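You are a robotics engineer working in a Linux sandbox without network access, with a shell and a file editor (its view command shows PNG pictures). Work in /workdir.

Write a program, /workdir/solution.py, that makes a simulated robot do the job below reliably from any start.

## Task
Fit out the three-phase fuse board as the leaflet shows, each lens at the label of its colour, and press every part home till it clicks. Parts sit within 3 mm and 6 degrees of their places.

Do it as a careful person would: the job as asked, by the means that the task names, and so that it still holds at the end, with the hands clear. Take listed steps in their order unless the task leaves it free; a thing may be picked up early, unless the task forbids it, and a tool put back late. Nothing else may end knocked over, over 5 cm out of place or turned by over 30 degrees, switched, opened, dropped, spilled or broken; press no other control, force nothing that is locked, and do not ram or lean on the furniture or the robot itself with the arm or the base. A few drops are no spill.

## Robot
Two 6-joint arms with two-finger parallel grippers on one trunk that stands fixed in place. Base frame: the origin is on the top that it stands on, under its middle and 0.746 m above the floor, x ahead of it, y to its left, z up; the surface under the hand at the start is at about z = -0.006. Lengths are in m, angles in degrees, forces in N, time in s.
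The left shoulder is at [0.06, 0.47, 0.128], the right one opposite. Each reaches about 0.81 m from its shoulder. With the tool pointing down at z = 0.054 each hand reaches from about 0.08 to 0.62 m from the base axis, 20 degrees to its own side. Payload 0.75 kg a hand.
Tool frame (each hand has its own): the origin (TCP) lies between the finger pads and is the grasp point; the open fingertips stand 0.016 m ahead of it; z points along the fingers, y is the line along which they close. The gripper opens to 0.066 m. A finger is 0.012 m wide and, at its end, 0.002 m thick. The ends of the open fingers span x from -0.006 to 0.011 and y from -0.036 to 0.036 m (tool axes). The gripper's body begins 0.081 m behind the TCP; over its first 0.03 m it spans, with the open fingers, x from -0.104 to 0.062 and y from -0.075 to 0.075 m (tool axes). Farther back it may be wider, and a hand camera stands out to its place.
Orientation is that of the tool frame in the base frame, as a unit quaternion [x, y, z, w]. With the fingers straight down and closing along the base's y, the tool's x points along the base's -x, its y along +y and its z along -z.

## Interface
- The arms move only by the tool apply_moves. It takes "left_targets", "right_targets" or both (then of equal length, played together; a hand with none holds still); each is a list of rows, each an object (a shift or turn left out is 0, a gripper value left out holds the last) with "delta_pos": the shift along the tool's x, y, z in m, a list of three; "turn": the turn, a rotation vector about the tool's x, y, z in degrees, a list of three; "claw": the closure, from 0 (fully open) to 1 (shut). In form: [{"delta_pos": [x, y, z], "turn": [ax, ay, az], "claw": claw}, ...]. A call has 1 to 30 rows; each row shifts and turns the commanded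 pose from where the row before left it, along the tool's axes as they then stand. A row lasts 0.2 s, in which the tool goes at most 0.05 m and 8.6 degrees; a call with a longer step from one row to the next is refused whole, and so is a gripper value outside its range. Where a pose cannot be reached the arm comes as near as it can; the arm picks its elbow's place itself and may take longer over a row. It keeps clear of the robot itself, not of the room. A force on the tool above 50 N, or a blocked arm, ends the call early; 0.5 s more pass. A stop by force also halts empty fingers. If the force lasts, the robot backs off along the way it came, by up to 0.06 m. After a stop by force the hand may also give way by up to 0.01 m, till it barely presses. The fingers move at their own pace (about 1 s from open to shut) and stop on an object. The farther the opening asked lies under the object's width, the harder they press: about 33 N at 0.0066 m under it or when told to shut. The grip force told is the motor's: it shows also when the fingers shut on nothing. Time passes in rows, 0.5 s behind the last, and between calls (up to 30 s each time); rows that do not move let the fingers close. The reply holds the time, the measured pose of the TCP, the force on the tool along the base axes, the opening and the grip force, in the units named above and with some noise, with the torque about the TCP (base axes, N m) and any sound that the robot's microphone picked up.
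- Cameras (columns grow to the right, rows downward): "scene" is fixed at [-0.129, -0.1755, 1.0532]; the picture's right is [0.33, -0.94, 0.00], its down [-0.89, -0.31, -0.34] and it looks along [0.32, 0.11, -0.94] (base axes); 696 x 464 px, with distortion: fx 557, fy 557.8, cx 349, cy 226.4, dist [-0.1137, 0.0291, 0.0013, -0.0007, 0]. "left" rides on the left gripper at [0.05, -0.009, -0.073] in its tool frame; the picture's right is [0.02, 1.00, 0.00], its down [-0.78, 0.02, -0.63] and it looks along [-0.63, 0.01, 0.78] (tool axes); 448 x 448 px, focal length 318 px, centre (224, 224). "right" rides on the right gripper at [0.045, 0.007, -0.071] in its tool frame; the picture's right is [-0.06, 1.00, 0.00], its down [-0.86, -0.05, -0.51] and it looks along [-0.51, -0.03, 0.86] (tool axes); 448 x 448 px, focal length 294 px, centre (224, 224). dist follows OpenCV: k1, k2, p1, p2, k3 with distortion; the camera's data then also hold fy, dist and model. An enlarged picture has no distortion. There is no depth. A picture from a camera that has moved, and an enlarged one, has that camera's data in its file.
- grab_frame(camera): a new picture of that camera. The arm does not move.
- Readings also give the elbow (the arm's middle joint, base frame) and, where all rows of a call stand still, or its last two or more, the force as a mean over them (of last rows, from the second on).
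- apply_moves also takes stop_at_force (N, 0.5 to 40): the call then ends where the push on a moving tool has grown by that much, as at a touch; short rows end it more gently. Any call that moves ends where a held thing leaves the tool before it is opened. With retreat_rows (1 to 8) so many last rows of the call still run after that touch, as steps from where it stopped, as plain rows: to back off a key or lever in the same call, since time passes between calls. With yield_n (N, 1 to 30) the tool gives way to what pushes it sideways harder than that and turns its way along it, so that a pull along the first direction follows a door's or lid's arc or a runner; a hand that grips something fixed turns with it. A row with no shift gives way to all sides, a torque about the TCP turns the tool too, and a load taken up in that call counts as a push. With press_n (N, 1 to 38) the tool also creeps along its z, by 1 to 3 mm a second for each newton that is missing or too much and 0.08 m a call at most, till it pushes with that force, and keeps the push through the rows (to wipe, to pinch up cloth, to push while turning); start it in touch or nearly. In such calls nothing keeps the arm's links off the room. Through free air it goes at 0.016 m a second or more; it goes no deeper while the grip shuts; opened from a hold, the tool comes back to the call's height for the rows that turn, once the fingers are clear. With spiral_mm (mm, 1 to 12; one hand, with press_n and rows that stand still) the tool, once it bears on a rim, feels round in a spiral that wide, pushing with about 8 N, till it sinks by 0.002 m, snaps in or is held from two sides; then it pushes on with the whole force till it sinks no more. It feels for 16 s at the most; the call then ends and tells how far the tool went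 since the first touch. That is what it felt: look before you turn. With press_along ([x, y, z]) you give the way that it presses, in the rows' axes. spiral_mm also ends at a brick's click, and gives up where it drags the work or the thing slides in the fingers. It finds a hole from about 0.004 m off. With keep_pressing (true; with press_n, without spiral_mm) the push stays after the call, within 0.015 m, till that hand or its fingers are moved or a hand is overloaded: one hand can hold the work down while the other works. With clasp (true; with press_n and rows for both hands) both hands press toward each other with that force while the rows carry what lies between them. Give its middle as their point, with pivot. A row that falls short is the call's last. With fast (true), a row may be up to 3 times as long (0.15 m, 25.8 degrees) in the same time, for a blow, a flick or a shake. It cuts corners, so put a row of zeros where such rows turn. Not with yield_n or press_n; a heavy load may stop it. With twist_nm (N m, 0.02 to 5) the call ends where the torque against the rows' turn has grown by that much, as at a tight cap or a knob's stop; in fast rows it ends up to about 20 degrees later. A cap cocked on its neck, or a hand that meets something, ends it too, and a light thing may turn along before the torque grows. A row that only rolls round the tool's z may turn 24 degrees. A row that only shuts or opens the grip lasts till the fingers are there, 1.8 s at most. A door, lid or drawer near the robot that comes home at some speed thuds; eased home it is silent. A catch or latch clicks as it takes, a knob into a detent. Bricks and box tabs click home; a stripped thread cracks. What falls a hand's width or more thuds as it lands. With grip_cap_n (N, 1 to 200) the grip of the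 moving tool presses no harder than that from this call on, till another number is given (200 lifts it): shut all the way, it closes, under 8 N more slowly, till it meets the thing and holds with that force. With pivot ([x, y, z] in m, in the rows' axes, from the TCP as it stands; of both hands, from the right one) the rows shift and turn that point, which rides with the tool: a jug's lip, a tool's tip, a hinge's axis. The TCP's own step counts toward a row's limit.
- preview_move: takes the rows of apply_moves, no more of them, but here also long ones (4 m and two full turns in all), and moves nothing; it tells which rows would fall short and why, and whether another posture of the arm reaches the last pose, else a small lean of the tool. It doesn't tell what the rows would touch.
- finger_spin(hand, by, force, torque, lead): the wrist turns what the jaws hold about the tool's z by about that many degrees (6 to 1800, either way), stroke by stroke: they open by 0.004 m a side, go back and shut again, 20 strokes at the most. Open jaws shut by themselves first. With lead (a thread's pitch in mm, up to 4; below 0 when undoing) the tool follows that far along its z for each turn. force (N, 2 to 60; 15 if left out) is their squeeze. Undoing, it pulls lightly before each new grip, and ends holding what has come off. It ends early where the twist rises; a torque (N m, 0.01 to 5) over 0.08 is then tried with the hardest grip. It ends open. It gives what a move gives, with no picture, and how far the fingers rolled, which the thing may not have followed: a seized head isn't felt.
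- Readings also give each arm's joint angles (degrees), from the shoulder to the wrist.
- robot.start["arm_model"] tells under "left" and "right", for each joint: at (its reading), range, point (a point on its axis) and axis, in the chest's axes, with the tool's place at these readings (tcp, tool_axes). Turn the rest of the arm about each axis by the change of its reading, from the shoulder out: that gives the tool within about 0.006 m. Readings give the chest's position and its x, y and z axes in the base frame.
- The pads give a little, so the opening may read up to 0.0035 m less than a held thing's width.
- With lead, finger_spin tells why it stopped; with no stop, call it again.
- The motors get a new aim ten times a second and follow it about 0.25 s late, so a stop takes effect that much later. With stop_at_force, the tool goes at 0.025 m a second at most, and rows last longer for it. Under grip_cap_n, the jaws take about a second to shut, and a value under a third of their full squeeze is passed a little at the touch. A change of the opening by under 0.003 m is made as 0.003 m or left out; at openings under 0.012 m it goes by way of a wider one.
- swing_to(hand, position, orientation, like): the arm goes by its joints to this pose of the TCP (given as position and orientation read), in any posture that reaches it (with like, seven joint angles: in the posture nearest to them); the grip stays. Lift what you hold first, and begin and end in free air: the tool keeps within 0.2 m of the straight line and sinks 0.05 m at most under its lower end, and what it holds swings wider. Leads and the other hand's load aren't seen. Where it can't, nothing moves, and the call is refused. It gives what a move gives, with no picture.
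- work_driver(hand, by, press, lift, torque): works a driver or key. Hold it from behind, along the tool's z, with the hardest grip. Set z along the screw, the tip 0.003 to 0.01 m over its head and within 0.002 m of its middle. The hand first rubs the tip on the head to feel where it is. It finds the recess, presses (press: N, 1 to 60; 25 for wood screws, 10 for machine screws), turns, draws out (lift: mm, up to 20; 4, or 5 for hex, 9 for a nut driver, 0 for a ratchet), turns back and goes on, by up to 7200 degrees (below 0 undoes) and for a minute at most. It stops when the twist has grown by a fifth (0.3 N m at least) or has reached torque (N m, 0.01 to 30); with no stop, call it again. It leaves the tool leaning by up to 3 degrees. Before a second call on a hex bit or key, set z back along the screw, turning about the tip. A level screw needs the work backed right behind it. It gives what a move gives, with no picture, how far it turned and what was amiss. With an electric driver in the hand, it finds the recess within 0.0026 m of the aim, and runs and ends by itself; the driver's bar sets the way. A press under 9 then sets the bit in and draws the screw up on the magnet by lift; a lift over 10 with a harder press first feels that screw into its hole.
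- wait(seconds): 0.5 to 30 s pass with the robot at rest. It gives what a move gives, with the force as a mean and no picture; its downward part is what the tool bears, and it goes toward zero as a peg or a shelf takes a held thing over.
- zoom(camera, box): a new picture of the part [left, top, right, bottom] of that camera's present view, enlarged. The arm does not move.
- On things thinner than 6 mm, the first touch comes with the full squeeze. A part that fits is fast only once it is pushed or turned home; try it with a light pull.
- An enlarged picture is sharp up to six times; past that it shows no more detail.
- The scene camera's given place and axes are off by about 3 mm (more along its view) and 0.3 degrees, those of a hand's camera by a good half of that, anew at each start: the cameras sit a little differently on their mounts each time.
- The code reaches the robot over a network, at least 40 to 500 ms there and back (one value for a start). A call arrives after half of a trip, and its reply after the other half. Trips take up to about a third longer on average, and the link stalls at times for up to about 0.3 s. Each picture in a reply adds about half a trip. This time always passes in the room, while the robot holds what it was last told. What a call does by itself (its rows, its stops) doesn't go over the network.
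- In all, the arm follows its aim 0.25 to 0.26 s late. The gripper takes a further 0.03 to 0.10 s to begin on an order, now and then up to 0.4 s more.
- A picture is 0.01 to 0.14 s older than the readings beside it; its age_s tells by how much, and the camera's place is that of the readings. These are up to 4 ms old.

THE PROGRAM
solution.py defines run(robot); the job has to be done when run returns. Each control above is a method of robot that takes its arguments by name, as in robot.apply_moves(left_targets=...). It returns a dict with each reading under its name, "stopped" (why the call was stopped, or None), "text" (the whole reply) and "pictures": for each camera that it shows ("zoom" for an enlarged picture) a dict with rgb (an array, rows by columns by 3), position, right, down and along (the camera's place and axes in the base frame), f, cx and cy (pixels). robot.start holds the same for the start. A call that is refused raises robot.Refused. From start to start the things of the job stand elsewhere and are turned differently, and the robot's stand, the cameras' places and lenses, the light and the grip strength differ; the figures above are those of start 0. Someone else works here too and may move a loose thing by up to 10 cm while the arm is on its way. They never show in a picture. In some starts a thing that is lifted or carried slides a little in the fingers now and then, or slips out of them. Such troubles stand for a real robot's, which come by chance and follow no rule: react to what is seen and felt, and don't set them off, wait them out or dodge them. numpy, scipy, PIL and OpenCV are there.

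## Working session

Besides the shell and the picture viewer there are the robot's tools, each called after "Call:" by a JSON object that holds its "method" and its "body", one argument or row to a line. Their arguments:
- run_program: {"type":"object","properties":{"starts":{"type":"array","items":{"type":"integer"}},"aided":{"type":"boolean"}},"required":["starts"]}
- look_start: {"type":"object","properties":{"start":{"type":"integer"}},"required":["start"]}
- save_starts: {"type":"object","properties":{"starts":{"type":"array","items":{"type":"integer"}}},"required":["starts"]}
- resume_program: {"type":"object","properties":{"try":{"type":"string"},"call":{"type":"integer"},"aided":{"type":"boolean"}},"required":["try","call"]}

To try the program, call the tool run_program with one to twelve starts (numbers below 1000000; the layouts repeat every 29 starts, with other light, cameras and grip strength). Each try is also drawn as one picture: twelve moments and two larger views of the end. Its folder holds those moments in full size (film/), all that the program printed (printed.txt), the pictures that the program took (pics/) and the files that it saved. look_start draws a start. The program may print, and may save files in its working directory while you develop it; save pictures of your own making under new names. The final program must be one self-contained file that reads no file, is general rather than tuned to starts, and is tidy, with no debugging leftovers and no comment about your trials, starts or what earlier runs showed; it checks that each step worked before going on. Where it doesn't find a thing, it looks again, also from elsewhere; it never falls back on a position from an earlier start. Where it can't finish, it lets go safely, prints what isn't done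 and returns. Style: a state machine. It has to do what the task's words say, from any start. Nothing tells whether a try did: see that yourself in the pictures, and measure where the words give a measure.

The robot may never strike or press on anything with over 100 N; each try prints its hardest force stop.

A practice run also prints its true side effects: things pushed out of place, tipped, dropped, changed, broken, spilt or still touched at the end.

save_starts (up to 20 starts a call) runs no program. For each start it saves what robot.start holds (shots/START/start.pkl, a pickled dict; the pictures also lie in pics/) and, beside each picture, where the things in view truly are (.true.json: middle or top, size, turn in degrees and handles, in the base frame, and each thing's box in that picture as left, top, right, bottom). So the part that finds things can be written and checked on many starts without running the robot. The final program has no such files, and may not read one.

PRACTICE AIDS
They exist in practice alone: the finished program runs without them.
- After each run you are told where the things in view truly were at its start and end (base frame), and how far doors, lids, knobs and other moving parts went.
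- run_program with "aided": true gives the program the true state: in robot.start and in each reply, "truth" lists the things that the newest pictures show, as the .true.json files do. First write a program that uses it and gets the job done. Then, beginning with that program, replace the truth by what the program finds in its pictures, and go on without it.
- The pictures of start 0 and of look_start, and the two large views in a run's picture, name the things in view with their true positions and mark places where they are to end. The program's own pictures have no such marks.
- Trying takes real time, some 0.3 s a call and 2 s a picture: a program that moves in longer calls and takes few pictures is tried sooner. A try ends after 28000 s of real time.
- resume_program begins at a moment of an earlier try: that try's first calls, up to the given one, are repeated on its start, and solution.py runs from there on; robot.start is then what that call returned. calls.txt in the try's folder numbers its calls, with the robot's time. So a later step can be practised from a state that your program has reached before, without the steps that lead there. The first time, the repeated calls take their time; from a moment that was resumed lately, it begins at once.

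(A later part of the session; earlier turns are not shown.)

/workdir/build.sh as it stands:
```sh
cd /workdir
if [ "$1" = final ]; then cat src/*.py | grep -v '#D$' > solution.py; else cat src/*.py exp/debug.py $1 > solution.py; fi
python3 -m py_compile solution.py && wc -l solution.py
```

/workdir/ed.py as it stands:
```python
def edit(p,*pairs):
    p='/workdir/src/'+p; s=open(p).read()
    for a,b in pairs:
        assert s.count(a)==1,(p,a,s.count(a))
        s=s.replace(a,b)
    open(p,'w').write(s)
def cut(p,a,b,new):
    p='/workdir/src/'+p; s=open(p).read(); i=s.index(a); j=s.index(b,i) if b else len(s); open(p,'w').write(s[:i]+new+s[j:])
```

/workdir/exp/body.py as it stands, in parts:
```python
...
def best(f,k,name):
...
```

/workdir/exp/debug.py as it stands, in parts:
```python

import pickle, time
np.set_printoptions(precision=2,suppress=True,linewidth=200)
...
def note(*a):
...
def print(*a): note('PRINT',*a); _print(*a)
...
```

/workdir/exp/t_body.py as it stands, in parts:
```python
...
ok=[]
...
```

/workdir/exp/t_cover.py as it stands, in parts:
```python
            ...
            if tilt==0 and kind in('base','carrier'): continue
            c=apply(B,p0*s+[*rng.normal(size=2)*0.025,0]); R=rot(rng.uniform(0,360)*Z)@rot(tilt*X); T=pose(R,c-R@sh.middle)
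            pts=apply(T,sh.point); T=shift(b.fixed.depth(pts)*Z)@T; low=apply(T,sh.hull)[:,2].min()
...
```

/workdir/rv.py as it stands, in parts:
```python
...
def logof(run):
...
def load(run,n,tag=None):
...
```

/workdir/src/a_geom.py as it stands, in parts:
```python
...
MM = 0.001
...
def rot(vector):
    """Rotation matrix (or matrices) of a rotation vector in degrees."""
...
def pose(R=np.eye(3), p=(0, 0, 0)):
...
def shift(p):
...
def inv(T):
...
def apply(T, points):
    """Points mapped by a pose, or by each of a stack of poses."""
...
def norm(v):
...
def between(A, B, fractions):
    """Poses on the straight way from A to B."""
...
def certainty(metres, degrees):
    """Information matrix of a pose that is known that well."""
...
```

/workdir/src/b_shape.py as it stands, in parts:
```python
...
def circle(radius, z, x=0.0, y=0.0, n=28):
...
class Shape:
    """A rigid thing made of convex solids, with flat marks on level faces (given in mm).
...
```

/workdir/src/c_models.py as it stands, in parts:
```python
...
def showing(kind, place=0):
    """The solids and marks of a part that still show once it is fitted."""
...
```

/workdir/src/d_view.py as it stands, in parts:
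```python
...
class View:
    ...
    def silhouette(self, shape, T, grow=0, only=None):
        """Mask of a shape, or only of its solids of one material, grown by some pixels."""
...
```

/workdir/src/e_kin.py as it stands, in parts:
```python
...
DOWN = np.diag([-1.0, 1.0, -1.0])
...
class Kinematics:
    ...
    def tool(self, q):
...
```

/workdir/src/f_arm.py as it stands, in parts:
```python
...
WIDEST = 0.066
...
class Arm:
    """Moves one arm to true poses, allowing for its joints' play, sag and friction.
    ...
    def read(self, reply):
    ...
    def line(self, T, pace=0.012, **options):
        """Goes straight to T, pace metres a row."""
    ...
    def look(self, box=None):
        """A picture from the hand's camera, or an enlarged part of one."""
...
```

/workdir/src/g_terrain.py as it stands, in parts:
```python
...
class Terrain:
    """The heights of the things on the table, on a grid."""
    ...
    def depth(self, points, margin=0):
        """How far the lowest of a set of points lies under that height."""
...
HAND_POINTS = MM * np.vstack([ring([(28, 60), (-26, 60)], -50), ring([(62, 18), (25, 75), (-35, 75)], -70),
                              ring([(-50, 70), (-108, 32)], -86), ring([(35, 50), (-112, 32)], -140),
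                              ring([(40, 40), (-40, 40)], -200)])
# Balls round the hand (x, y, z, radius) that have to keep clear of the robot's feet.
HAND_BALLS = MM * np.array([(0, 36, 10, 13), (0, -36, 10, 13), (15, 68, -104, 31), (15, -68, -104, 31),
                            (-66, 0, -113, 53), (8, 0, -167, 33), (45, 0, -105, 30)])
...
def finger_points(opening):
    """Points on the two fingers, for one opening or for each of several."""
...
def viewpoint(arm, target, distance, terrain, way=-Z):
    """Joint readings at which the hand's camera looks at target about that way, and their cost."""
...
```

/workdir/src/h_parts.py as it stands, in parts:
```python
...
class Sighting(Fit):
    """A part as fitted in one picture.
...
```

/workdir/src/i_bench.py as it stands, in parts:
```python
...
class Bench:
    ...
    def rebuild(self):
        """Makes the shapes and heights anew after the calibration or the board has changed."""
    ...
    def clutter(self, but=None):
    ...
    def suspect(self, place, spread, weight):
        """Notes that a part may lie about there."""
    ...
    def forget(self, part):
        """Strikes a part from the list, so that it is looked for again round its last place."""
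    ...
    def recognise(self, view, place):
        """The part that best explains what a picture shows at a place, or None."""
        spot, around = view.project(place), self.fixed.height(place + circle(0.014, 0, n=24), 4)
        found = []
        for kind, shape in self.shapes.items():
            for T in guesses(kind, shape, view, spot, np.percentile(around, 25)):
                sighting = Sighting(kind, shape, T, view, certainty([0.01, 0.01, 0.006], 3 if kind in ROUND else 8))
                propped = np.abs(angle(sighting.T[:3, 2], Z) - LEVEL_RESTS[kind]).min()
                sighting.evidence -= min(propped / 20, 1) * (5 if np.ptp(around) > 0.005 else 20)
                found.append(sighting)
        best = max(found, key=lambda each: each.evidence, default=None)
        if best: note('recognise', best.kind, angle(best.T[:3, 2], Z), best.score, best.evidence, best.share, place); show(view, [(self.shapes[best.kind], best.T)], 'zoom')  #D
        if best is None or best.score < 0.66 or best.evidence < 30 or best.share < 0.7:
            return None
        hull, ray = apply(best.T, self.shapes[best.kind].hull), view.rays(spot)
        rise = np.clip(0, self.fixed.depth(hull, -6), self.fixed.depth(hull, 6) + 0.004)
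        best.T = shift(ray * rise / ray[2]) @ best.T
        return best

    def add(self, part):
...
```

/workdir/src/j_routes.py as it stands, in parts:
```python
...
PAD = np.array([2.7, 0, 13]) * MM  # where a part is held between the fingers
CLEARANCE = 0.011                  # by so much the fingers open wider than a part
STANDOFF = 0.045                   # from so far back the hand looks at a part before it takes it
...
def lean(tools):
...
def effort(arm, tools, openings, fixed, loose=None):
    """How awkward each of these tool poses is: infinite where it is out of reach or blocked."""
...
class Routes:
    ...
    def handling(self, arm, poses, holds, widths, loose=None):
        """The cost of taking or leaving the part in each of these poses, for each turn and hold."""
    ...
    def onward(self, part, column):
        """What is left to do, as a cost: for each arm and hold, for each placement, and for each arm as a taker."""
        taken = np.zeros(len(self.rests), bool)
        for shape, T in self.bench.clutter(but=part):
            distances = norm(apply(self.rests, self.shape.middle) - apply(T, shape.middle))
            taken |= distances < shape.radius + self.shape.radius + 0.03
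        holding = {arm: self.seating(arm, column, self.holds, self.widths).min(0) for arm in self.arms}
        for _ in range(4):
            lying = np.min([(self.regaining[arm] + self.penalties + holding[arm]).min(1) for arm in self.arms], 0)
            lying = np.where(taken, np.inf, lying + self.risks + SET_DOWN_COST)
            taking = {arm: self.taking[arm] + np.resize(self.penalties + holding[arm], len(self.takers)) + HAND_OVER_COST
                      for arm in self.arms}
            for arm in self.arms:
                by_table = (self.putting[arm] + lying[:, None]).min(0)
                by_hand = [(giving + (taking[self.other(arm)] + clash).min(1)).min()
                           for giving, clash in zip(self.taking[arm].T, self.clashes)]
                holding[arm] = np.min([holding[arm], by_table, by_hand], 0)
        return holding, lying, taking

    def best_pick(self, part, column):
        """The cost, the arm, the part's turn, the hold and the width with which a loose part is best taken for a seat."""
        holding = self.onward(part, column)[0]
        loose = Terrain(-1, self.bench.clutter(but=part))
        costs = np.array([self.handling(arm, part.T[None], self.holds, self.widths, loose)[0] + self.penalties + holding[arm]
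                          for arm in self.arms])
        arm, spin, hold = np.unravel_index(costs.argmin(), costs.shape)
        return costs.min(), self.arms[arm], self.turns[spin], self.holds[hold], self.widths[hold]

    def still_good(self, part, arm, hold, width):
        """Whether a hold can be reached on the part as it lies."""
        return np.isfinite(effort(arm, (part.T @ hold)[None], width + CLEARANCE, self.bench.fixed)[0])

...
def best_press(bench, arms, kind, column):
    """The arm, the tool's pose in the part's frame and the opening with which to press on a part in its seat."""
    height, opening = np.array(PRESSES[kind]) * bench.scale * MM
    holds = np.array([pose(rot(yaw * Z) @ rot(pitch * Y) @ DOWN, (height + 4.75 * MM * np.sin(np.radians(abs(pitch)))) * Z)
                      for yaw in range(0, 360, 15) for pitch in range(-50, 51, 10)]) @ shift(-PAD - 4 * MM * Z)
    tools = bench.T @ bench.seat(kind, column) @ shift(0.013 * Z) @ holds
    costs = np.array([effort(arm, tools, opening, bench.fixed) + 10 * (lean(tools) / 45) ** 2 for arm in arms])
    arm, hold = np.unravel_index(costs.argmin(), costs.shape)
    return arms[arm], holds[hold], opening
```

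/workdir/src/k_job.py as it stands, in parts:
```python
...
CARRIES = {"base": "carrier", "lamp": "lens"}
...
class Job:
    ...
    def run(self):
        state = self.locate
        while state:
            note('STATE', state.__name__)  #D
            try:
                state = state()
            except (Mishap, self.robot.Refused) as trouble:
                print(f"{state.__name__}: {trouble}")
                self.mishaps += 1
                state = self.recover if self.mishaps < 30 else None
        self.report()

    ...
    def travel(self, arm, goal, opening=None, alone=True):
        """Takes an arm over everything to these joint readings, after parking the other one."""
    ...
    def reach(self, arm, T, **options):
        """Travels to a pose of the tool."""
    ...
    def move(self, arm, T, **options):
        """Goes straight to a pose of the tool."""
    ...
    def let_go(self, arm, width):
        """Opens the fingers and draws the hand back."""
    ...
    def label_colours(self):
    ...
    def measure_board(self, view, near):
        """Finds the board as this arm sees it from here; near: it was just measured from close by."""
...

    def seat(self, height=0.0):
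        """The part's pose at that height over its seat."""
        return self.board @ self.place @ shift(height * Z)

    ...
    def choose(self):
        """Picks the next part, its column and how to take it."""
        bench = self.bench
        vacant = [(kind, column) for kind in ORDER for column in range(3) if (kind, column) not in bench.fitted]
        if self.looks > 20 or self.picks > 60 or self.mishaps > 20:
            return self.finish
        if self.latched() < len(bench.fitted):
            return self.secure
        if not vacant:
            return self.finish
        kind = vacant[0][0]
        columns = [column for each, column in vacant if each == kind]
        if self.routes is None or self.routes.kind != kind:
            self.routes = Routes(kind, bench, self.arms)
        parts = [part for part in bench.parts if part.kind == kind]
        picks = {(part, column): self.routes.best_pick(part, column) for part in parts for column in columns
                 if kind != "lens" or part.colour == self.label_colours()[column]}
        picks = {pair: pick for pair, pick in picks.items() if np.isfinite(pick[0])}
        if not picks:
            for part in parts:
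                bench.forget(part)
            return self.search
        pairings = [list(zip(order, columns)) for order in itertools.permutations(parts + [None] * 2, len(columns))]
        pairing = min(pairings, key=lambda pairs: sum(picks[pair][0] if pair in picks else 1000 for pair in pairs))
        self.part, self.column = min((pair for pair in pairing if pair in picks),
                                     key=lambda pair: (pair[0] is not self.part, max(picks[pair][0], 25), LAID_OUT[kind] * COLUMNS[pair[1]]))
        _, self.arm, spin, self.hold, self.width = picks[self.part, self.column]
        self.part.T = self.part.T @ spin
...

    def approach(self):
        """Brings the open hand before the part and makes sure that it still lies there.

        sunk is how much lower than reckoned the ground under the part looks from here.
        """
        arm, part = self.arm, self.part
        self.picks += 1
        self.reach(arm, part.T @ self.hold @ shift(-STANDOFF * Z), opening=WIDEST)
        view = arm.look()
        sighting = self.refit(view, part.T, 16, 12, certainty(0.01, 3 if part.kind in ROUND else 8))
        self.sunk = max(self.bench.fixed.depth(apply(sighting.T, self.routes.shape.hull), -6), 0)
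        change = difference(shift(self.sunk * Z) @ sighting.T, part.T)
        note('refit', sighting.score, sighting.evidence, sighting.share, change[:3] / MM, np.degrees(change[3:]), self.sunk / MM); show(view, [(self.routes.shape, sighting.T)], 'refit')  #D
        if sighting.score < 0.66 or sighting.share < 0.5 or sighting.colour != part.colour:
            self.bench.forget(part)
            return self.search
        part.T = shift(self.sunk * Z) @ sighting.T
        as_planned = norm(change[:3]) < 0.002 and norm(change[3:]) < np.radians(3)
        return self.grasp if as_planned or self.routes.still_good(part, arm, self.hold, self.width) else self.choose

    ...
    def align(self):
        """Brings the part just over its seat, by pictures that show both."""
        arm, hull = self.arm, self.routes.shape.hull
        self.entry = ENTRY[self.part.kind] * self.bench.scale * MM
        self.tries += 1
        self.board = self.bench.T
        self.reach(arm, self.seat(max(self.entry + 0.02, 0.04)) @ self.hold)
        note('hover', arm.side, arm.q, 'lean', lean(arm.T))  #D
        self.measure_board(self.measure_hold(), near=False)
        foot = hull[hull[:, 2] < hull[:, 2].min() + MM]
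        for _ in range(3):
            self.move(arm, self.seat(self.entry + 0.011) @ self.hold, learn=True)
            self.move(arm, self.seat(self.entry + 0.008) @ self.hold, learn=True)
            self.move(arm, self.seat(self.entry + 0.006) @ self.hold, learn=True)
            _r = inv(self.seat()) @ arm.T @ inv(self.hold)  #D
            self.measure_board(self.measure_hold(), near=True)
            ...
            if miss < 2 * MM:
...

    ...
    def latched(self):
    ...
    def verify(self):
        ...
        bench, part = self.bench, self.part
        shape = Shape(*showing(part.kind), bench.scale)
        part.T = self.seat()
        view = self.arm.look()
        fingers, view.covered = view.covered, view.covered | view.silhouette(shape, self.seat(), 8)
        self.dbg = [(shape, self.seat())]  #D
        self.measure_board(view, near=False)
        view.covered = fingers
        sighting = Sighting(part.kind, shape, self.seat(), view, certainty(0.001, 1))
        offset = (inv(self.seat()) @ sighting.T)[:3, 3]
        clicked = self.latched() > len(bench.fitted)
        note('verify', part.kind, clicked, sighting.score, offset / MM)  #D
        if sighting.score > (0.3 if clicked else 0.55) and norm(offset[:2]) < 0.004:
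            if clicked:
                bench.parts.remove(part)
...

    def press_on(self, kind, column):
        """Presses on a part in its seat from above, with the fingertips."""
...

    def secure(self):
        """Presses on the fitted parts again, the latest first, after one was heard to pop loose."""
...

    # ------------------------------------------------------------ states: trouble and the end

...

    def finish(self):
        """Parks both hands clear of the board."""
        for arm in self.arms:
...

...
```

View /workdir/tmp/m.png

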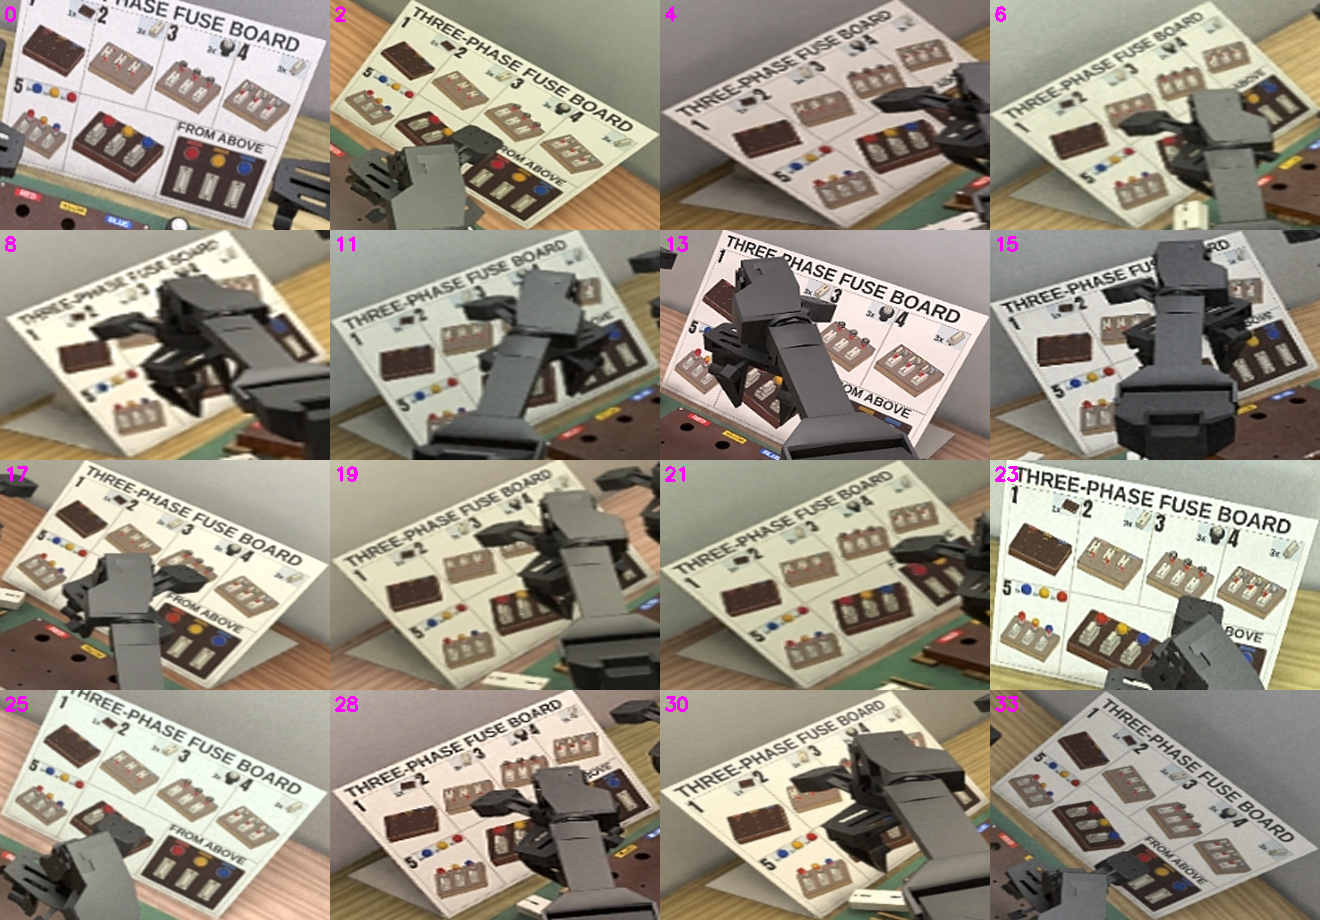

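```bash
cd /workdir && python3 exp/t_body.py | grep 017 | cut -c1-120 | head -4; sed -n 280,297p runs/017_start53/log.txt | grep -E "hold|miss|hover|choose" | cut -c1-110; echo; sed -n 82,145p runs/017_start55/log.txt | grep -E "hold|board|peck|hover|snap" | cut -c1-100 | tail -22; echo; sed -n 425,492p runs/017_start51/log.txt | grep -E "hold|peck|hover|snap|push 8" | cut -c1-100
```

```text
017_start46 90 left gap 8 [137. -82.  81.] [-45. -27. 146.  12.  68. -94.] post in tool [ 39. 155.   2.]
017_start46 97 left gap 5 [126. -91.  83.] [-63. -26. 148.  22.  71.  63.] post in tool [ -23. -154.   -5.]
ok 4 017_start46 [-63. -26. 148.  22.  71.  63.] 4 [ -22. -154.   -5.]
ok 4 017_start57 [ 13. -17. 151.   2.  61.  -4.] 4 [143.   1. -23.]
  hold 0.84 [-0.02 -0.17 -0.30] [0.7 1.0 0.1] -0.92
  hover right [59 21 78 -4 78 59] lean 1.12
  hold 0.78 [-0.6 0.1 -2.5] [-2.4 -1.0 0.0] -0.52
  hold 0.77 [-1.1 0.3 -2.1] [3.1 -2.7 0.3] -0.52
  miss 2.57 kin [0.7 1.5 24.2] seen [2.0 0.6 23.9] [-5.0 -2.3 -0.4]
  hold 0.96 [-3.3 0.1 7.5] [-2.1 -3.2 0.0] -0.92
  miss 6.23 kin [0.0 1.9 23.1] seen [2.3 4.3 13.5] [5.9 -0.6 0.2]
  hold 0.88 [-3.5 0.2 7.3] [-2.5 -3.2 -0.0] -0.92
  miss 2.44 kin [-0.7 -2.5 17.4] seen [-0.3 -2.3 17.5] [0.12 0.40 -0.30]

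  hold 0.97 [0.10 0.01 0.70] [0.6 -1.2 0.0] -0.96
  board 0.89 511.8 [0.8 1.0 -2.2] [0.08 -0.02 -0.27]
  peck -1.7 0 [-1.5 -0.4 10.7] 8.52
  hold 0.97 [0.10 0.01 0.70] [0.6 -1.2 0.1] -0.96
  board 0.87 503.3 [1.0 1.2 -2.3] [0.02 -0.04 -0.18]
  peck 1.2 0 [-0.0 -0.0 12.0] 8.52
  hold 0.97 [0.10 0.01 0.69] [0.6 -1.3 0.0] -0.96
  board 0.9 524.7 [1.2 1.2 -2.4] [0.03 -0.01 -0.17]
  peck -0.3 -1.3 [0.6 0.5 10.1] 8.52
  hold 0.96 [0.11 0.01 0.68] [0.6 -1.3 0.0] -0.96
  board 0.89 497.1 [0.4 0.7 -2.5] [-0.03 0.01 -0.14]
  peck -0.3 1.3 [-0.4 0.2 9.9] 8.52
  hold 0.96 [0.12 0.01 0.66] [0.5 -1.4 0.0] -0.96
  board 0.9 529.0 [1.3 0.9 -2.3] [0.01 0.00 -0.18]
  hold 1 [0.11 0.02 0.71] [0.3 -1.3 0.0] -0.96
  hover left [-64 31 67 1 82 114] lean 1.61
  hold 0.95 [0.10 0.06 0.65] [0.0 -1.4 0.0] -0.96
  board 1 254.9 [-0.1 1.1 -2.0] [0.23 0.19 0.25]
  hold 0.99 [0.12 0.04 0.68] [0.2 -1.3 0.0] -0.96
  board 1 276.4 [-0.1 1.0 -1.8] [0.22 0.06 0.25]
  peck -0.3 0 [-0.8 1.2 11.7] 8.52
  [ 150 apply_moves ['heard: snap']

  hold 0.85 [0.09 0.08 -0.24] [0.2 1.4 0.4] -0.92
  hover left [-60 26 69 -2 84 -56] lean 1.52
  hold 0.83 [0.14 0.16 -0.45] [-0.3 1.5 0.1] -0.92
  hold 0.89 [0.14 0.14 -0.64] [-0.3 1.5 0.1] -0.92
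  peck -0.3 0 [0.0 -1.4 13.9] 12.7
  push 8 [3.7 -8.6 15.4] [0.2 -1.3 13.5] [-0.35 -0.26 -0.05]
  hold 0.89 [0.17 0.13 -0.70] [-0.3 1.5 0.1] -0.92
  peck -1.7 0 [-1.5 -1.0 13.8] 12.7
  push 8 [-2.5 1.6 11.4] [-2.0 -0.9 13.7] [-0.18 -0.19 -0.11]
  hold 0.88 [0.21 0.14 -0.75] [-0.2 1.4 0.1] -0.92
  peck 1.2 0 [-0.5 -0.1 14.7] 12.7
  push 8 [3.3 -9.6 7.2] [1.6 -0.6 13.7] [-0.34 -0.43 -0.08]
  hold 0.89 [0.21 0.13 -0.78] [-0.2 1.4 0.1] -0.92
  peck -0.3 -1.3 [-1.4 0.0 15.3] 12.7
  push 8 [3.5 -4.7 16.2] [0.1 -1.4 14.1] [-0.19 -0.23 -0.03]
  hold 0.83 [0.1 0.0 -1.1] [0.3 2.5 0.0] -0.92
  peck -0.3 1.3 [0.5 -0.0 15.5] 12.7
  push 8 [0.6 -0.6 13.7] [0.9 1.3 14.4] [-0.01 -0.37 -0.04]
  hold 0.87 [0.1 -0.0 -1.4] [0.5 3.5 0.1] -0.92
  hold 0.75 [0.09 0.11 -0.83] [-0.3 2.4 0.2] -0.92
  hover left [-59 26 68 -5 86 125] lean 2.37
  hold 0.77 [0.14 0.12 -0.66] [-0.1 2.8 0.1] -0.92
  hold 0.84 [-0.0 0.0 -1.1] [0.4 3.9 0.0] -0.92
  peck -0.3 0 [0.2 -0.2 14.7] 12.7
  [ 472 apply_moves ['heard: snap']
```

```bash
cd /workdir && python3 exp/t_bias.py 017 | grep -v "^  "; python3 - <<'EOF'
import pickle,numpy as np
o=pickle.load(open('tmp/bias.pkl','rb'))
for k in('base','carrier'):
    v=np.array(o[k]); m=(np.hypot(v[:,0]-np.median(v[:,0]),v[:,1])>1.3)|((v[:,5]==51)&(k=='carrier'))|((v[:,5]==55)&(k=='base'))
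    print(k,' | '.join(f"{r[5]:.0f}:{r[6]:.0f} {r[0]:.1f},{r[1]:.1f} t{r[8]:.0f}{'E' if r[4] else ''}" for r in v[m]))
EOF
```

```text
base 51 mean [-0.24 -0.67  0.39] med [-0.18 -0.45  0.43] sd [0.77 1.02 0.44]
lamp 42 mean [-0.15 -0.14  0.61] med [-0.18 -0.09  0.88] sd [0.84 0.79 1.09]
carrier 59 mean [-0.46 -0.23  1.19] med [-0.36 -0.12  1.08] sd [0.75 0.75 1.55]
lens 42 mean [-0.78  0.21  1.78] med [-0.88  0.11  1.86] sd [0.82 0.61 0.78]
base 46:77 -0.6,1.5 t1 | 52:91 -0.9,-1.8 t0 | 53:126 0.8,-1.1 t0 | 55:90 1.0,-1.5 t1 | 55:99 0.9,-1.5 t0 | 55:108 0.2,-1.6 t1 | 55:117 0.2,-1.5 t1 | 55:125 0.9,-0.4 t1 | 55:133 0.7,-1.2 t0 | 55:142 0.9,1.0 t0 | 55:168 0.0,0.1 t1 | 55:193 0.1,0.2 t1 | 59:103 -1.9,-1.2 t0 | 59:107 -1.3,-1.4 t0 | 59:132 -1.4,-1.9 t1 | 59:141 -1.9,-1.2 t1 | 59:186 -1.8,-2.3 t0 | 60:73 -0.4,-1.4 t0 | 61:85 -1.7,-3.4 t0 | 61:110 -1.1,-3.5 t0 | 61:133 -1.1,-3.1 t0
carrier 51:320 -1.1,-0.4 t1E | 51:360 -0.5,-0.6 t0 | 51:414 -0.9,-0.5 t0 | 51:422 -1.3,-0.1 t1 | 51:430 -1.7,-0.0 t0 | 51:439 -1.1,-0.6 t0 | 51:448 -1.2,0.3 t0 | 51:456 -2.0,-0.8 t0 | 51:465 -2.2,-0.1 t2 | 52:359 0.9,0.3 t0 | 53:274 -2.1,-1.4 t5 | 53:386 1.4,-0.1 t7 | 55:343 -0.7,1.4 t1 | 60:344 -1.0,-1.2 t2 | 61:304 -1.0,-2.4 t8 | 61:308 -1.5,-2.3 t1 | 61:348 -1.1,-2.1 t1 | 61:453 0.8,1.8 t3
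```

```bash
cd /workdir && cat > tmp/e1.py <<'EOF'
from ed import *
edit('g_terrain.py',('(15, 68, -104, 31), (15, -68, -104, 31),','(15, 68, -104, 37), (15, -68, -104, 37),'))
edit('k_job.py',('''        for _ in range(3):
            self.move(arm, self.seat(self.entry + 0.011)''','''        for _ in range(4):
            self.move(arm, self.seat(self.entry + 0.011)'''))
EOF
PYTHONPATH=. python3 tmp/e1.py; grep -B3 "STATE search" runs/01[567]_start*/log.txt | grep -E "refit|closed|  at " | sed -E 's/runs\/|\/log.txt|_start/ /g' | cut -c1-100; sed -i 's/rng.normal(size=2)\*0.025/rng.normal(size=2)*0.04/' exp/t_cover.py; (timeout 560 python3 exp/t_cover.py 5 10 base carrier > tmp/cv1.txt &  timeout 560 python3 exp/t_cover.py 6 10 lamp lens > tmp/cv2.txt; wait); cut -c1-100 tmp/cv1.txt | tail -32;  cut -c1-100 tmp/cv2.txt | tail -32
```

```text
 015 10 -  refit 0.07 -275.6 1 [-5.5 -13.0 19.3] [-6.0 4.3 0.8] 0
 015 3 -  refit 0.04 -279.0 1 [3.7 3.6 0.2] [0.7 -1.1 0.2] 2.55
 015 6 -  refit 0.63 66.2 1 [-1.1 7.3 0.5] [2.4 1.2 1.2] 5.65
 015 8 -  refit 0.65 69.2 1 [-14.9 2.0 0.5] [-1.0 0.6 2.4] 10.1
 015 8 -  refit 0.37 -11.0 1 [3.6 -1.3 1.4] [0.0 -4.3 1.9] 20.5
 016 41 -  refit 0.15 -207.6 1 [-3.2 -11.4 0.4] [-1.5 -2.3 0.2] 16.2
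 016 43 -  refit 0.45 36.1 1 [2.3 2.9 2.6] [-5.8 5.3 6.4] 7.77
 016 45 -  refit 0.22 -85.3 1 [3.2 5.6 -5.2] [1.1 1.2 5.4] 0
 016 49 -  refit 0.34 -5.1 1 [-2.5 0.5 0.5] [0.2 1.4 6.8] 1.38
 017 46 -  refit 0.03 -310.3 1 [19.6 -10.3 1.1] [-2.2 -6.1 0.8] 11.3
 017 51 -  at [-17.8 7.6 -12.9] [-1.6 -3.2 -0.5] [-3.4 -3.5 14.9]
 017 53 -  refit 0.66 67.2 1 [0.3 -16.6 1.5] [-5.2 0.3 -1.1] 8.39
 017 53 -  refit 0.04 -65.7 1 [12.9 14.3 3.9] [5.0 -4.3 -3.2] 0
 017 54 -  refit 0.03 -271.7 1 [-2.0 -21.4 17.8] [-5.9 -2.1 -3.2] 0
 017 57 -  at [1.4 -0.3 -0.5] [0.06 -0.20 0.01] [0.2 2.0 3.6]
 017 57 -  closed 0 30.2
 017 59 -  refit 0.45 13.1 1 [-5.4 3.1 -7.3] [-0.0 -3.7 3.9] 2.86
 017 59 -  refit 0.41 1.5 1 [-0.6 3.5 0.9] [1.3 -2.3 3.4] 0
 017 59 -  refit 0.36 -14.4 1 [-1.0 -0.7 0.6] [-0.3 -1.2 2.4] 0
 017 59 -  refit 0.32 -7.13 1 [-14.2 -3.2 10.8] [-0.6 11.3 -5.1] 0
3 base 29 col 0 w [0.16 0.43] b [-0.18  0.36] zdir [ 0.47 -0.13] onward [np.int64(139), np.int64(139
25 base 29 col 2 w [0.29 0.19] b [-0.04  0.16] zdir [-0.02 -0.48] onward [np.int64(139), np.int64(13
27 base 29 col 2 w [0.55 0.27] b [0.23 0.29] zdir [ 0.1  -0.47] onward [np.int64(139), np.int64(139)
10 base 90 col 2 w [0.19 0.51] b [-0.13  0.44] zdir [0.94 0.34] onward [np.int64(139), np.int64(139)
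0 base 90 col 0 w [0.55 0.17] b [0.22 0.29] zdir [-0.65  0.76] onward [np.int64(139), np.int64(139)]
('base', 29) 516 inf 3 [ 2.79 12.83 16.56]
('base', 90) 84 inf 2 [ 14.11  17.33 999.  ]
('carrier', 43) 43 inf 0 [ 6.78 10.84 16.55]
('carrier', 111) 459 inf 0 [14.44 20.14 29.22]
('carrier', 180) 98 inf 0 [26.07 26.22 47.48]
('lamp', 0) 578 inf 0 [0.59 8.   8.  ]
('lamp', 70) 22 inf 0 [ 7.22 11.93 17.8 ]
('lens', 0) 588 inf 0 [0.59 5.48 8.  ]
('lens', 180) 12 inf 0 [26.38 29.22 31.99]
```

```bash
cd /workdir && grep -n -B6 -A8 "at \[-17.8" runs/017_start51/log.txt | cut -c1-120; grep -E -B2 "refit 0\.[34]" runs/017_start59/log.txt | cut -c1-100; grep "^  part" runs/017_start59/log.txt | grep -v lens | cut -c1-100; ls runs/017_start59 | grep refit | tr '\n' ' '
```

```text
136-134 t199 STATE choose
137-  choose base 0 1.86 left [0.34 0.14 0.03] tilt 29.7 y(0,13)p0 lean 29.7
138-134 t199 STATE approach
139-  refit 0.95 224.2 1 [2.5 -3.8 1.2] [-2.2 -4.7 -1.4] 6.3
140-136 t203 STATE grasp
141-  pre [-4.6 1.1 -25.2]
142:  at [-17.8 7.6 -12.9] [-1.6 -3.2 -0.5] [-3.4 -3.5 14.9]
143-141 t210 STATE search
144-  search [0.32 0.10 0.01] 0 7.6
145-  recognise base 29.9 0.99 227.5 1 [0.34 0.14 0.02]
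146-  recognise base 90.1 0.47 9.74 1 [0.37 0.09 0.04]
147-  recognise base 97.5 0.61 61.0 1 [0.37 0.16 0.03]
148-146 t214 STATE choose
149-  choose base 0 9.99 left [0.34 0.14 0.02] tilt 29.9 y(0,19)p0 lean 29.9
150-146 t214 STATE approach
  choose base 2 15.4 left [0.18 0.35 0.04] tilt 95.3 y(0,13)p50 lean 45.3
68 t109 STATE approach
  refit 0.45 13.1 1 [-5.4 3.1 -7.3] [-0.0 -3.7 3.9] 2.86
--
  choose base 2 14.3 left [0.17 0.35 0.04] tilt 88.8 y(0,13)p50 lean 38.8
74 t137 STATE approach
  refit 0.41 1.5 1 [-0.6 3.5 0.9] [1.3 -2.3 3.4] 0
--
  choose base 2 13.8 left [0.17 0.35 0.05] tilt 87.7 y(0,13)p50 lean 37.7
82 t149 STATE approach
  refit 0.36 -14.4 1 [-1.0 -0.7 0.6] [-0.3 -1.2 2.4] 0
--
  choose base 2 0.59 left [0.41 0.36 0.02] tilt 1.41 y(0,13)p10 lean 9.66
161 t255 STATE approach
  refit 0.32 -7.13 1 [-14.2 -3.2 10.8] [-0.6 11.3 -5.1] 0
  part lamp None [476 -227 29] 3.55 0.78 lamp 0 [-0.4 3.1 1.3]
  part lamp None [445 -172 30] 5.22 0.79 lamp 0 [-0.5 4.5 1.6]
  part lamp None [441 -293 29] 1.83 0.8 lamp 0 [0.3 4.1 1.0]
  part base None [371 272 22] 29.8 1 base 29 [-1.7 2.7 2.1]
  part base None [432 198 23] 0.27 0.99 base 0 [-1.9 3.3 0.9]
  part carrier None [299 391 21] 110.9 0.92 carrier 111 [-2.0 0.1 1.1]
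  part carrier None [282 191 21] 110.8 0.97 carrier 111 [-3.8 3.4 1.3]
  part carrier None [168 341 14] 178.4 0.99 carrier 180 [-4.0 1.7 1.2]
  part base None [178 348 41] 95.3 0.68 carrier 180 [5.7 8.5 28.5]
v0070_refit.jpg v0076_refit.jpg v0084_refit.jpg v0091_refit.jpg v0120_refit.jpg v0163_refit.jpg v0174_refit.jpg v0201_refit.jpg v0254_refit.jpg v0279_refit.jpg v0307_refit.jpg v0309_refit.jpg v0323_refit.jpg v0349_refit.jpg v0362_refit.jpg v0388_refit.jpg v0401_refit.jpg v0416_refit.jpg v0446_refit.jpg v0460_refit.jpg v0485_refit.jpg v0509_refit.jpg 
```

```bash
cd /workdir && ls runs/017_start59 | grep -E "v00(6[0-9]|7[0-4])" | tr '\n' ' '; python3 - <<'EOF'
import cv2,numpy as np,glob
fs=['runs/017_start51/v0136_refit.jpg']+[glob.glob(f'runs/017_start59/v{n:04d}_*')[0] for n in(70,73)]
cv2.imwrite('tmp/m.png',np.hstack([cv2.resize(cv2.imread(f),(448,448)) for f in fs]))
EOF
sed -n 75,114p src/h_parts.py; python3 - <<'EOF'
from rv import *
d,L=logof('017_51')
class R: start=L['start']
a=Arm(R,'left')
for n in range(135,141):
    name,kw,r=L['log'][n-1]
    if 'left_position' in r: a.read(r); print(n,a.kin.tool(a.q)[:3,3]*1000,a.q,a.force,r['left_torque'],a.opening)
print(a.kin.tool(a.q))
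EOF
```

```text
v0060_scan.jpg v0061_zoom.jpg v0062_zoom.jpg v0063_zoom.jpg v0064_zoom.jpg v0065_zoom.jpg v0066_zoom.jpg v0067_zoom.jpg v0068_zoom.jpg v0070_refit.jpg v0072_scan.jpg v0073_zoom.jpg v0074_zoom.jpg             self.colour = int(colourfulness(usual).argmax())
            right = vivid[:, self.colour] > max(0.4, 0.55 * colourfulness(usual).max())
        elif kind == "lamp":
            bright = np.percentile(tint[~body, 2], 80) if np.sum(~body) > 20 else np.log(120)
            right = (vivid.max(1) < 0.5) & (~body | (tint[:, 2] < bright - 0.3))
        else:
            white = (vivid.max(1) < 0.5) & (norm(tint[:, :2] - usual[:2]) < 0.22) & (usual[2] > np.log(70))
            right = np.where(body, white, tint[:, 1] < usual[1] - 0.1)
        agreement = np.mean(right * (0.4 + 0.6 * view.strange[pixels[:, 1], pixels[:, 0]]))
        self.score = self.support * min(1.0, 0.15 + agreement)
        self.evidence = self.seen / size * (self.support - 0.55) + len(pixels) * every / size ** 2 * (agreement - 0.6) / 15
        self.agreement = agreement  #D


def guesses(kind, shape, view, spot, ground):
    """Poses in which a part may rest near a pixel, by the edges that its outline would meet."""
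    k = min(1.0, 25 * MM / shape.radius / view.magnification(view.on_level(spot, ground)))
    reach, pad = 18, 30
    windows = np.lib.stride_tricks.sliding_window_view(
        np.pad(edge_maps(view.rgb, k), ((0, 0), (pad, pad), (pad, pad))), (2 * reach + 1,) * 2, (1, 2))

    def resting(R, pixel):
        return pose(R, view.on_level(pixel, ground - np.min((shape.hull - shape.middle) @ R[2])) - R @ shape.middle)

    found, uncovered = [], np.zeros_like(view.covered)
    for R in RESTS[kind]:
        outline = Outline(shape, resting(R, spot), view, uncovered)
        if outline.share < 0.5:
            continue
        u, v = ((outline.pixels + 0.5) * k + pad - reach).astype(int).T
        ways = bearing(outline.across)
        darker, paler = (outline.length * np.where(unlikely, 0.6, 1) for unlikely in (outline.dark, outline.pale))
        score = np.maximum(windows[ways, v, u] * np.float32(darker)[:, None, None],
                           windows[ways - BEARINGS // 2, v, u] * np.float32(paler)[:, None, None]).sum(0)
        v, u = np.unravel_index(score.argmax(), score.shape)
        found.append((score[v, u] / outline.length.sum(), round(R[2, 2], 2), resting(R, spot + (np.array([u, v]) - reach) / k)))
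    found.sort(key=lambda each: -each[0])
    tilts = [tilt for _, tilt, _ in found]
    return [T for rank, (score, tilt, T) in enumerate(found)
            if (rank < 4 or tilts[:rank].count(tilt) < 2) and score > max(0.2, 0.65 * found[0][0])]
135 [305.2 146.7  76.2] [-64.17   8.09 114.76  32.48  47.98   6.77] [ 0.4 -0.9  3.4] [0.13, 0.08, 0.01] 0.0659
137 [310.8 147.2  58.8] [-64.97   9.41 118.96  42.65  41.98  -3.55] [ 0.6 -1.   3.6] [0.1, 0.04, -0.01] 0.0459
138 [314.7 142.9  55. ] [-64.83  10.38 118.87  44.69  40.51  -4.83] [-5.3  2.6 11.4] [0.32, 0.44, 0.1] 0.0449
139 [327.1 129.1  49.4] [-63.85  12.84 117.27  47.75  37.21  -7.76] [-3.4 -3.5 14.9] [0.5, 0.59, 0.49] 0.0442
140 [331.4 128.1  51.7] [-63.41  12.83 117.    48.43  36.8   -8.08] [-0.9 -8.3 15.8] [0.49, 0.63, 0.48] 0.0533
[[ 0.06  0.82  0.56  0.33]
 [ 0.99  0.01 -0.12  0.13]
 [-0.1   0.57 -0.82  0.05]
 [ 0.    0.    0.    1.  ]]
```

View /workdir/tmp/m.png

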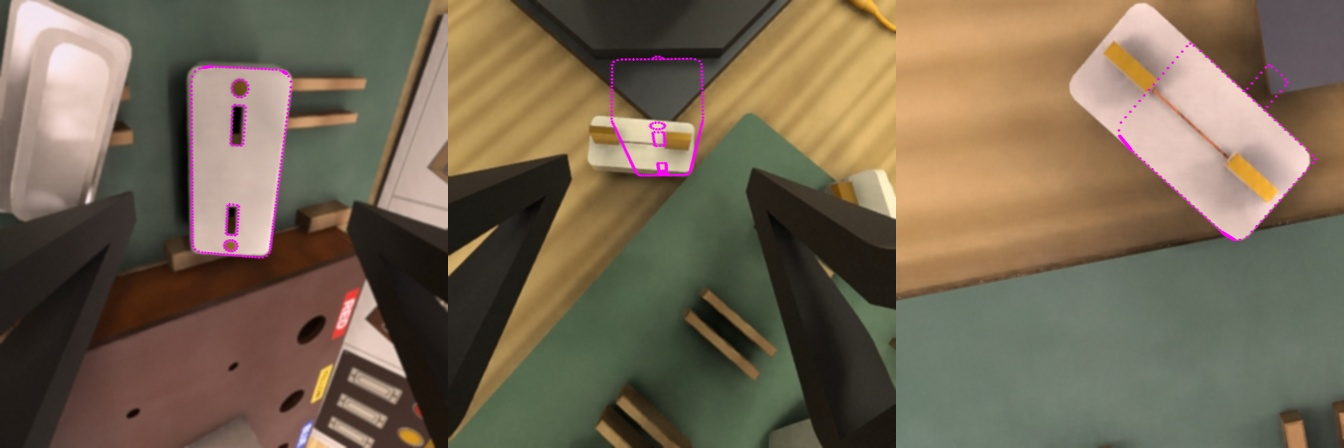

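```bash
cd /workdir && grep "^  part" runs/017_start51/log.txt | grep -v -E "lens|lamp" | cut -c1-100; for d in runs/01[567]_start*; do echo -n "$(grep '^  part' $d/log.txt | awk '{print $2}' | sort | uniq -c | awk '{printf $1}') "; done; echo; grep -h "^  part" runs/01[567]_start*/log.txt | awk '$2!=$9 || ($7-$10)^2>200' | cut -c1-100
```

```text
  part base None [337 143 26] 29.7 0.95 base 29 [-1.5 0.4 2.7]
  part carrier None [272 168 30] 1.02 0.92 carrier 0 [-1.2 1.1 1.4]
  part base None [508 269 16] 90.8 0.69 base 90 [-3.7 -1.3 1.6]
  part base None [343 313 25] 29.6 0.98 base 29 [-3.0 -1.8 1.8]
  part carrier None [177 307 17] 105.1 0.9 carrier 105 [-3.0 -0.7 -0.9]
  part carrier None [172 247 17] 114.0 0.91 carrier 114 [-2.5 -0.1 0.4]
4332 3333 3333 3333 3333 3333 3333 3333 3333 3333 3333 3333 3333 3333 3333 3333 3333 4323 3333 3333 3333 3333 3333 3333 3333 3333 3333 3333 3333 3333 3333 3333 3333 3333 3333 3333 
  part base None [174 322 39] 84.1 0.68 carrier 180 [-0.9 -11.7 25.7]
  part base None [354 210 46] 89.6 0.7 carrier 180 [-2.2 -10.5 31.8]
  part base None [178 348 41] 95.3 0.68 carrier 180 [5.7 8.5 28.5]
```

```bash
cd /workdir && cat > tmp/e1.py <<'EOF'
from ed import *
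edit('i_bench.py',
('''            return None
        hull, ray =''','''            return None
        inside = view.silhouette(self.shapes[best.kind], best.T) > 0
        if any(view.silhouette(self.shapes[part.kind], part.T)[inside].mean() > 0.5 for part in self.parts
               if part.score > best.score + 0.15 and norm(self.middle(part) - place) < 0.08):
            return None
        hull, ray ='''))
edit('j_routes.py',
('''CLEARANCE = 0.011 ''','''TIPS = np.array([2.7, 0, 17]) * MM
CLEARANCE = 0.011 '''),
('@ shift(-PAD - 4 * MM * Z)','@ shift(-TIPS)'),
('''    def best_pick(self, part, column):
''','''    def best_pick(self, part, column, moved=(0, 0, 0)):
'''),
('''        holding = self.onward(part, column)[0]
        loose = Terrain(-1, self.bench.clutter(but=part))
        costs = np.array([self.handling(arm, part.T[None], self.holds,''','''        holding, T = self.onward(part, column)[0], shift(moved) @ part.T
        loose = Terrain(-1, self.bench.clutter(but=part))
        costs = np.array([self.handling(arm, T[None], self.holds,'''),
('''    def still_good(self''','''    def best_nudge(self, part, column):
        """The cost, the arm and the tool's first and last pose for pushing a part to where it can be taken."""
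        fixed, loose = self.bench.fixed, Terrain(-1, self.bench.clutter())
        middle, points = self.bench.middle(part), apply(part.T, self.shape.point)
        turns = [rot(yaw * Z) @ rot(pitch * Y) @ DOWN for yaw in range(0, 360, 30) for pitch in range(-45, 46, 15)]
        found = []
        for way in circle(1, 0, n=12):
            behind = middle - (np.max((middle - points) @ way) + 0.01) * way
            starts = np.vstack([pose(turns, behind + height * Z) for height in (-0.005, 0.005)]) @ shift(-TIPS)
            ends = shift(0.045 * way) @ starts
            scraping = max(fixed.depth(points + gone * way) for gone in np.arange(0, 0.036, 0.005))
            outlook = min(self.best_pick(part, column, 0.035 * way)[0], 40) + 100 * norm(middle + 0.035 * way - 0.25 * X)
            for arm in self.arms:
                costs = effort(arm, starts, 0, fixed, loose) + effort(arm, ends, 0, fixed) + 2 * (lean(starts) / 45) ** 2
                found.append((costs.min() + outlook + scraping / 0.0003, arm, starts[costs.argmin()], ends[costs.argmin()]))
        return min(found, key=lambda each: each[0])

    def still_good(self'''))
edit('k_job.py',
('''            except (Mishap, self.robot.Refused) as trouble:
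''','''            except (Mishap, self.robot.Refused, ValueError, IndexError, cv2.error) as trouble:
                note(traceback.format_exc()) if not isinstance(trouble, Mishap) else 0  #D
'''),
('state = self.recover if self.mishaps < 30 else None','state = self.recover if self.mishaps < 28 else self.abandon if self.mishaps < 31 else None'),
('''        if self.latched() < len(bench.fitted):
            return self.secure
        if not vacant:
            return self.finish
''','''        if self.latched() < len(bench.fitted) or not vacant:
            return self.inspect
'''),
('''        picks = {pair: pick for pair, pick in picks.items() if np.isfinite(pick[0])}
        if not picks:
''','''        if picks and FORCE_NUDGE.pop(kind, 0): self.part, self.column = max(picks, key=lambda pair: picks[pair][0]); return self.nudge  #D
        if picks and self.looks > 1 and all(np.isinf(pick[0]) for pick in picks.values()):
            self.part, self.column = max(picks, key=lambda pair: pair[0].score)
            return self.nudge
        picks = {pair: pick for pair, pick in picks.items() if np.isfinite(pick[0])}
        if not picks:
'''),
('''    def approach(self):
''','''    def nudge(self):
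        """Pushes a part that no hold reaches a little way along the table, with shut fingers."""
        cost, arm, start, end = self.routes.best_nudge(self.part, self.column)
        note('nudge', cost, arm.side, self.bench.middle(self.part) / MM, start[:3, 3] / MM, end[:3, 3] / MM, lean(start))  #D
        if np.isfinite(cost):
            self.reach(arm, shift(STANDOFF * Z) @ start, opening=0)
            self.move(arm, shift(0.03 * Z) @ start, learn=True)
            for T in (start, end, shift(STANDOFF * Z) @ between(end, start, [0.2])[0]):
                self.move(arm, T, pace=0.007)
                note('nudged', (arm.T - T)[:3, 3] / MM, arm.force)  #D
        self.bench.forget(self.part)
        return self.search

    def approach(self):
'''),
('''        shape = Shape(*showing(part.kind), bench.scale)
        part.T = self.seat()
        view = self.arm.look()
        fingers, view.covered = view.covered, view.covered | view.silhouette(shape, self.seat(), 8)
        self.dbg = [(shape, self.seat())]  #D
        self.measure_board(view, near=False)
        view.covered = fingers
        sighting = Sighting(part.kind, shape, self.seat(), view, certainty(0.001, 1))
        offset = (inv(self.seat()) @ sighting.T)[:3, 3]
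        clicked = self.latched() > len(bench.fitted)
        note('verify', part.kind, clicked, sighting.score, offset / MM)  #D
        if sighting.score > (0.3 if clicked else 0.55) and norm(offset[:2]) < 0.004:
''','''        part.T = self.seat()
        view = self.arm.look()
        fingers, view.covered = view.covered, view.covered | view.silhouette(Shape(*showing(part.kind), bench.scale), part.T, 8)
        self.dbg = [(self.routes.shape, self.seat())]  #D
        self.measure_board(view, near=False)
        view.covered = fingers
        clicked = self.latched() > len(bench.fitted)
        note('verify', part.kind, clicked, self.seated(view, part.kind, self.column))  #D
        if self.seated(view, part.kind, self.column) > (0.3 if clicked else 0.55):
'''),
('''    def seat(self, height=0.0):
''','''    def seated(self, view, kind, column):
        """From 0 to 1: how well a picture of the measured board shows the right part in that seat."""
        seat = self.board @ self.bench.seat(kind, column)
        sighting = Sighting(kind, Shape(*showing(kind), self.bench.scale), seat, view, certainty(0.001, 1))
        in_place = norm((inv(seat) @ sighting.T)[:2, 3]) < 0.004
        return sighting.score * (in_place and sighting.colour in (None, self.label_colours()[column]))

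    def seat(self, height=0.0):
'''))
cut('k_job.py','    def secure(self):','    # ------------------------------------------------------------ states: trouble','''    def uppermost(self):
        """The fitted parts that carry no other, the latest first."""
        fitted = self.bench.fitted
        return [(kind, column) for kind, column in fitted[::-1] if (CARRIES.get(kind), column) not in fitted]

    def inspect(self):
        """Looks over the whole board, at the end or after a part was heard to pop loose."""
        bench = self.bench
        arm = min(self.arms, key=lambda each: norm(each.T[:3, 3] - bench.T[:3, 3]))
        self.travel(arm, viewpoint(arm, bench.T[:3, 3], 0.3, bench.fixed)[0], WIDEST)
        view = arm.look()
        self.dbg = []  #D
        self.measure_board(view, near=False)
        scores = {seat: self.seated(view, *seat) for seat in self.uppermost()}
        note('inspect', np.array(list(scores.values())))  #D
        kind, column = min(scores, key=scores.get)
        if scores[kind, column] < 0.25:
            bench.fitted.remove((kind, column))
            bench.rebuild()
            bench.suspect(bench.T[:3, 3], 0.15, 2)
            return self.choose
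        return self.secure if self.latched() < len(bench.fitted) else self.finish

    def secure(self):
        """Presses on the fitted parts in turn, until the one that came loose has clicked again."""
        self.mishaps += 5
        for kind, column in self.uppermost():
            if self.latched() < len(self.bench.fitted):
                self.press_on(kind, column)
        return self.choose

''')
edit('k_job.py',
('''    def finish(self):
''','''    def abandon(self):
        """Lowers a part that is still held onto what is under it, and lets it go."""
        if self.holding:
            arm = self.arm
            points = np.vstack([apply(inv(self.hold), self.routes.shape.hull), finger_points(arm.opening), HAND_POINTS])
            arm.line(shift(self.bench.fixed.depth(apply(arm.T, points)) * Z) @ arm.T)
            self.let_go(arm, self.width)
        return self.finish

    def finish(self):
'''))
EOF
cat ed.py; PYTHONPATH=. python3 tmp/e1.py; grep -n "def circle" -A5 src/b_shape.py; grep -n -A3 "def secure" src/k_job.py | head -5; grep -c "states: trouble" src/k_job.py; sed -i 's/^import pickle, time$/import pickle, time, traceback\nFORCE_NUDGE={}/' exp/debug.py; echo "FORCE_NUDGE.update(base=1,lamp=1,carrier=1,lens=1)" > exp/force_nudge.py; bash build.sh exp/force_nudge.py
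```

```text
def edit(p,*pairs):
    p='/workdir/src/'+p; s=open(p).read()
    for a,b in pairs:
        assert s.count(a)==1,(p,a,s.count(a))
        s=s.replace(a,b)
    open(p,'w').write(s)
def cut(p,a,b,new):
    p='/workdir/src/'+p; s=open(p).read(); i=s.index(a); j=s.index(b,i) if b else len(s); open(p,'w').write(s[:i]+new+s[j:])
8:def circle(radius, z, x=0.0, y=0.0, n=28):
9-    a = np.arange(n) * 2 * np.pi / n
10-    return np.c_[x + radius * np.cos(a), y + radius * np.sin(a), np.full(n, z)]
11-
12-
13-def oblong(length, width, z, x=0.0, y=0.0, radius=0.0):
518:    def secure(self):
519-        """Presses on the fitted parts in turn, until the one that came loose has clicked again."""
520-        self.mishaps += 5
521-        for kind, column in self.uppermost():
1
2027 solution.py
```

```bash
cd /workdir && cat > tmp/e1.py <<'EOF'
from ed import *
cut('k_job.py','        scores = {seat: self.seated','    def secure(self):','''        note('inspect', np.array([self.seated(view, *seat) for seat in self.uppermost()]) * 0.999)  #D
        popped = self.latched() < len(bench.fitted)
        gone = [seat for seat in self.uppermost() if self.seated(view, *seat) < 0.25]
        bench.fitted = [seat for seat in bench.fitted if seat not in gone]
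        bench.rebuild()
        if popped and gone:
            bench.suspect(bench.T[:3, 3], 0.15, 2)
            return self.choose
        return self.secure if popped else self.finish

''')
EOF
PYTHONPATH=. python3 tmp/e1.py; bash build.sh exp/force_nudge.py
```

```text
2027 solution.py
```

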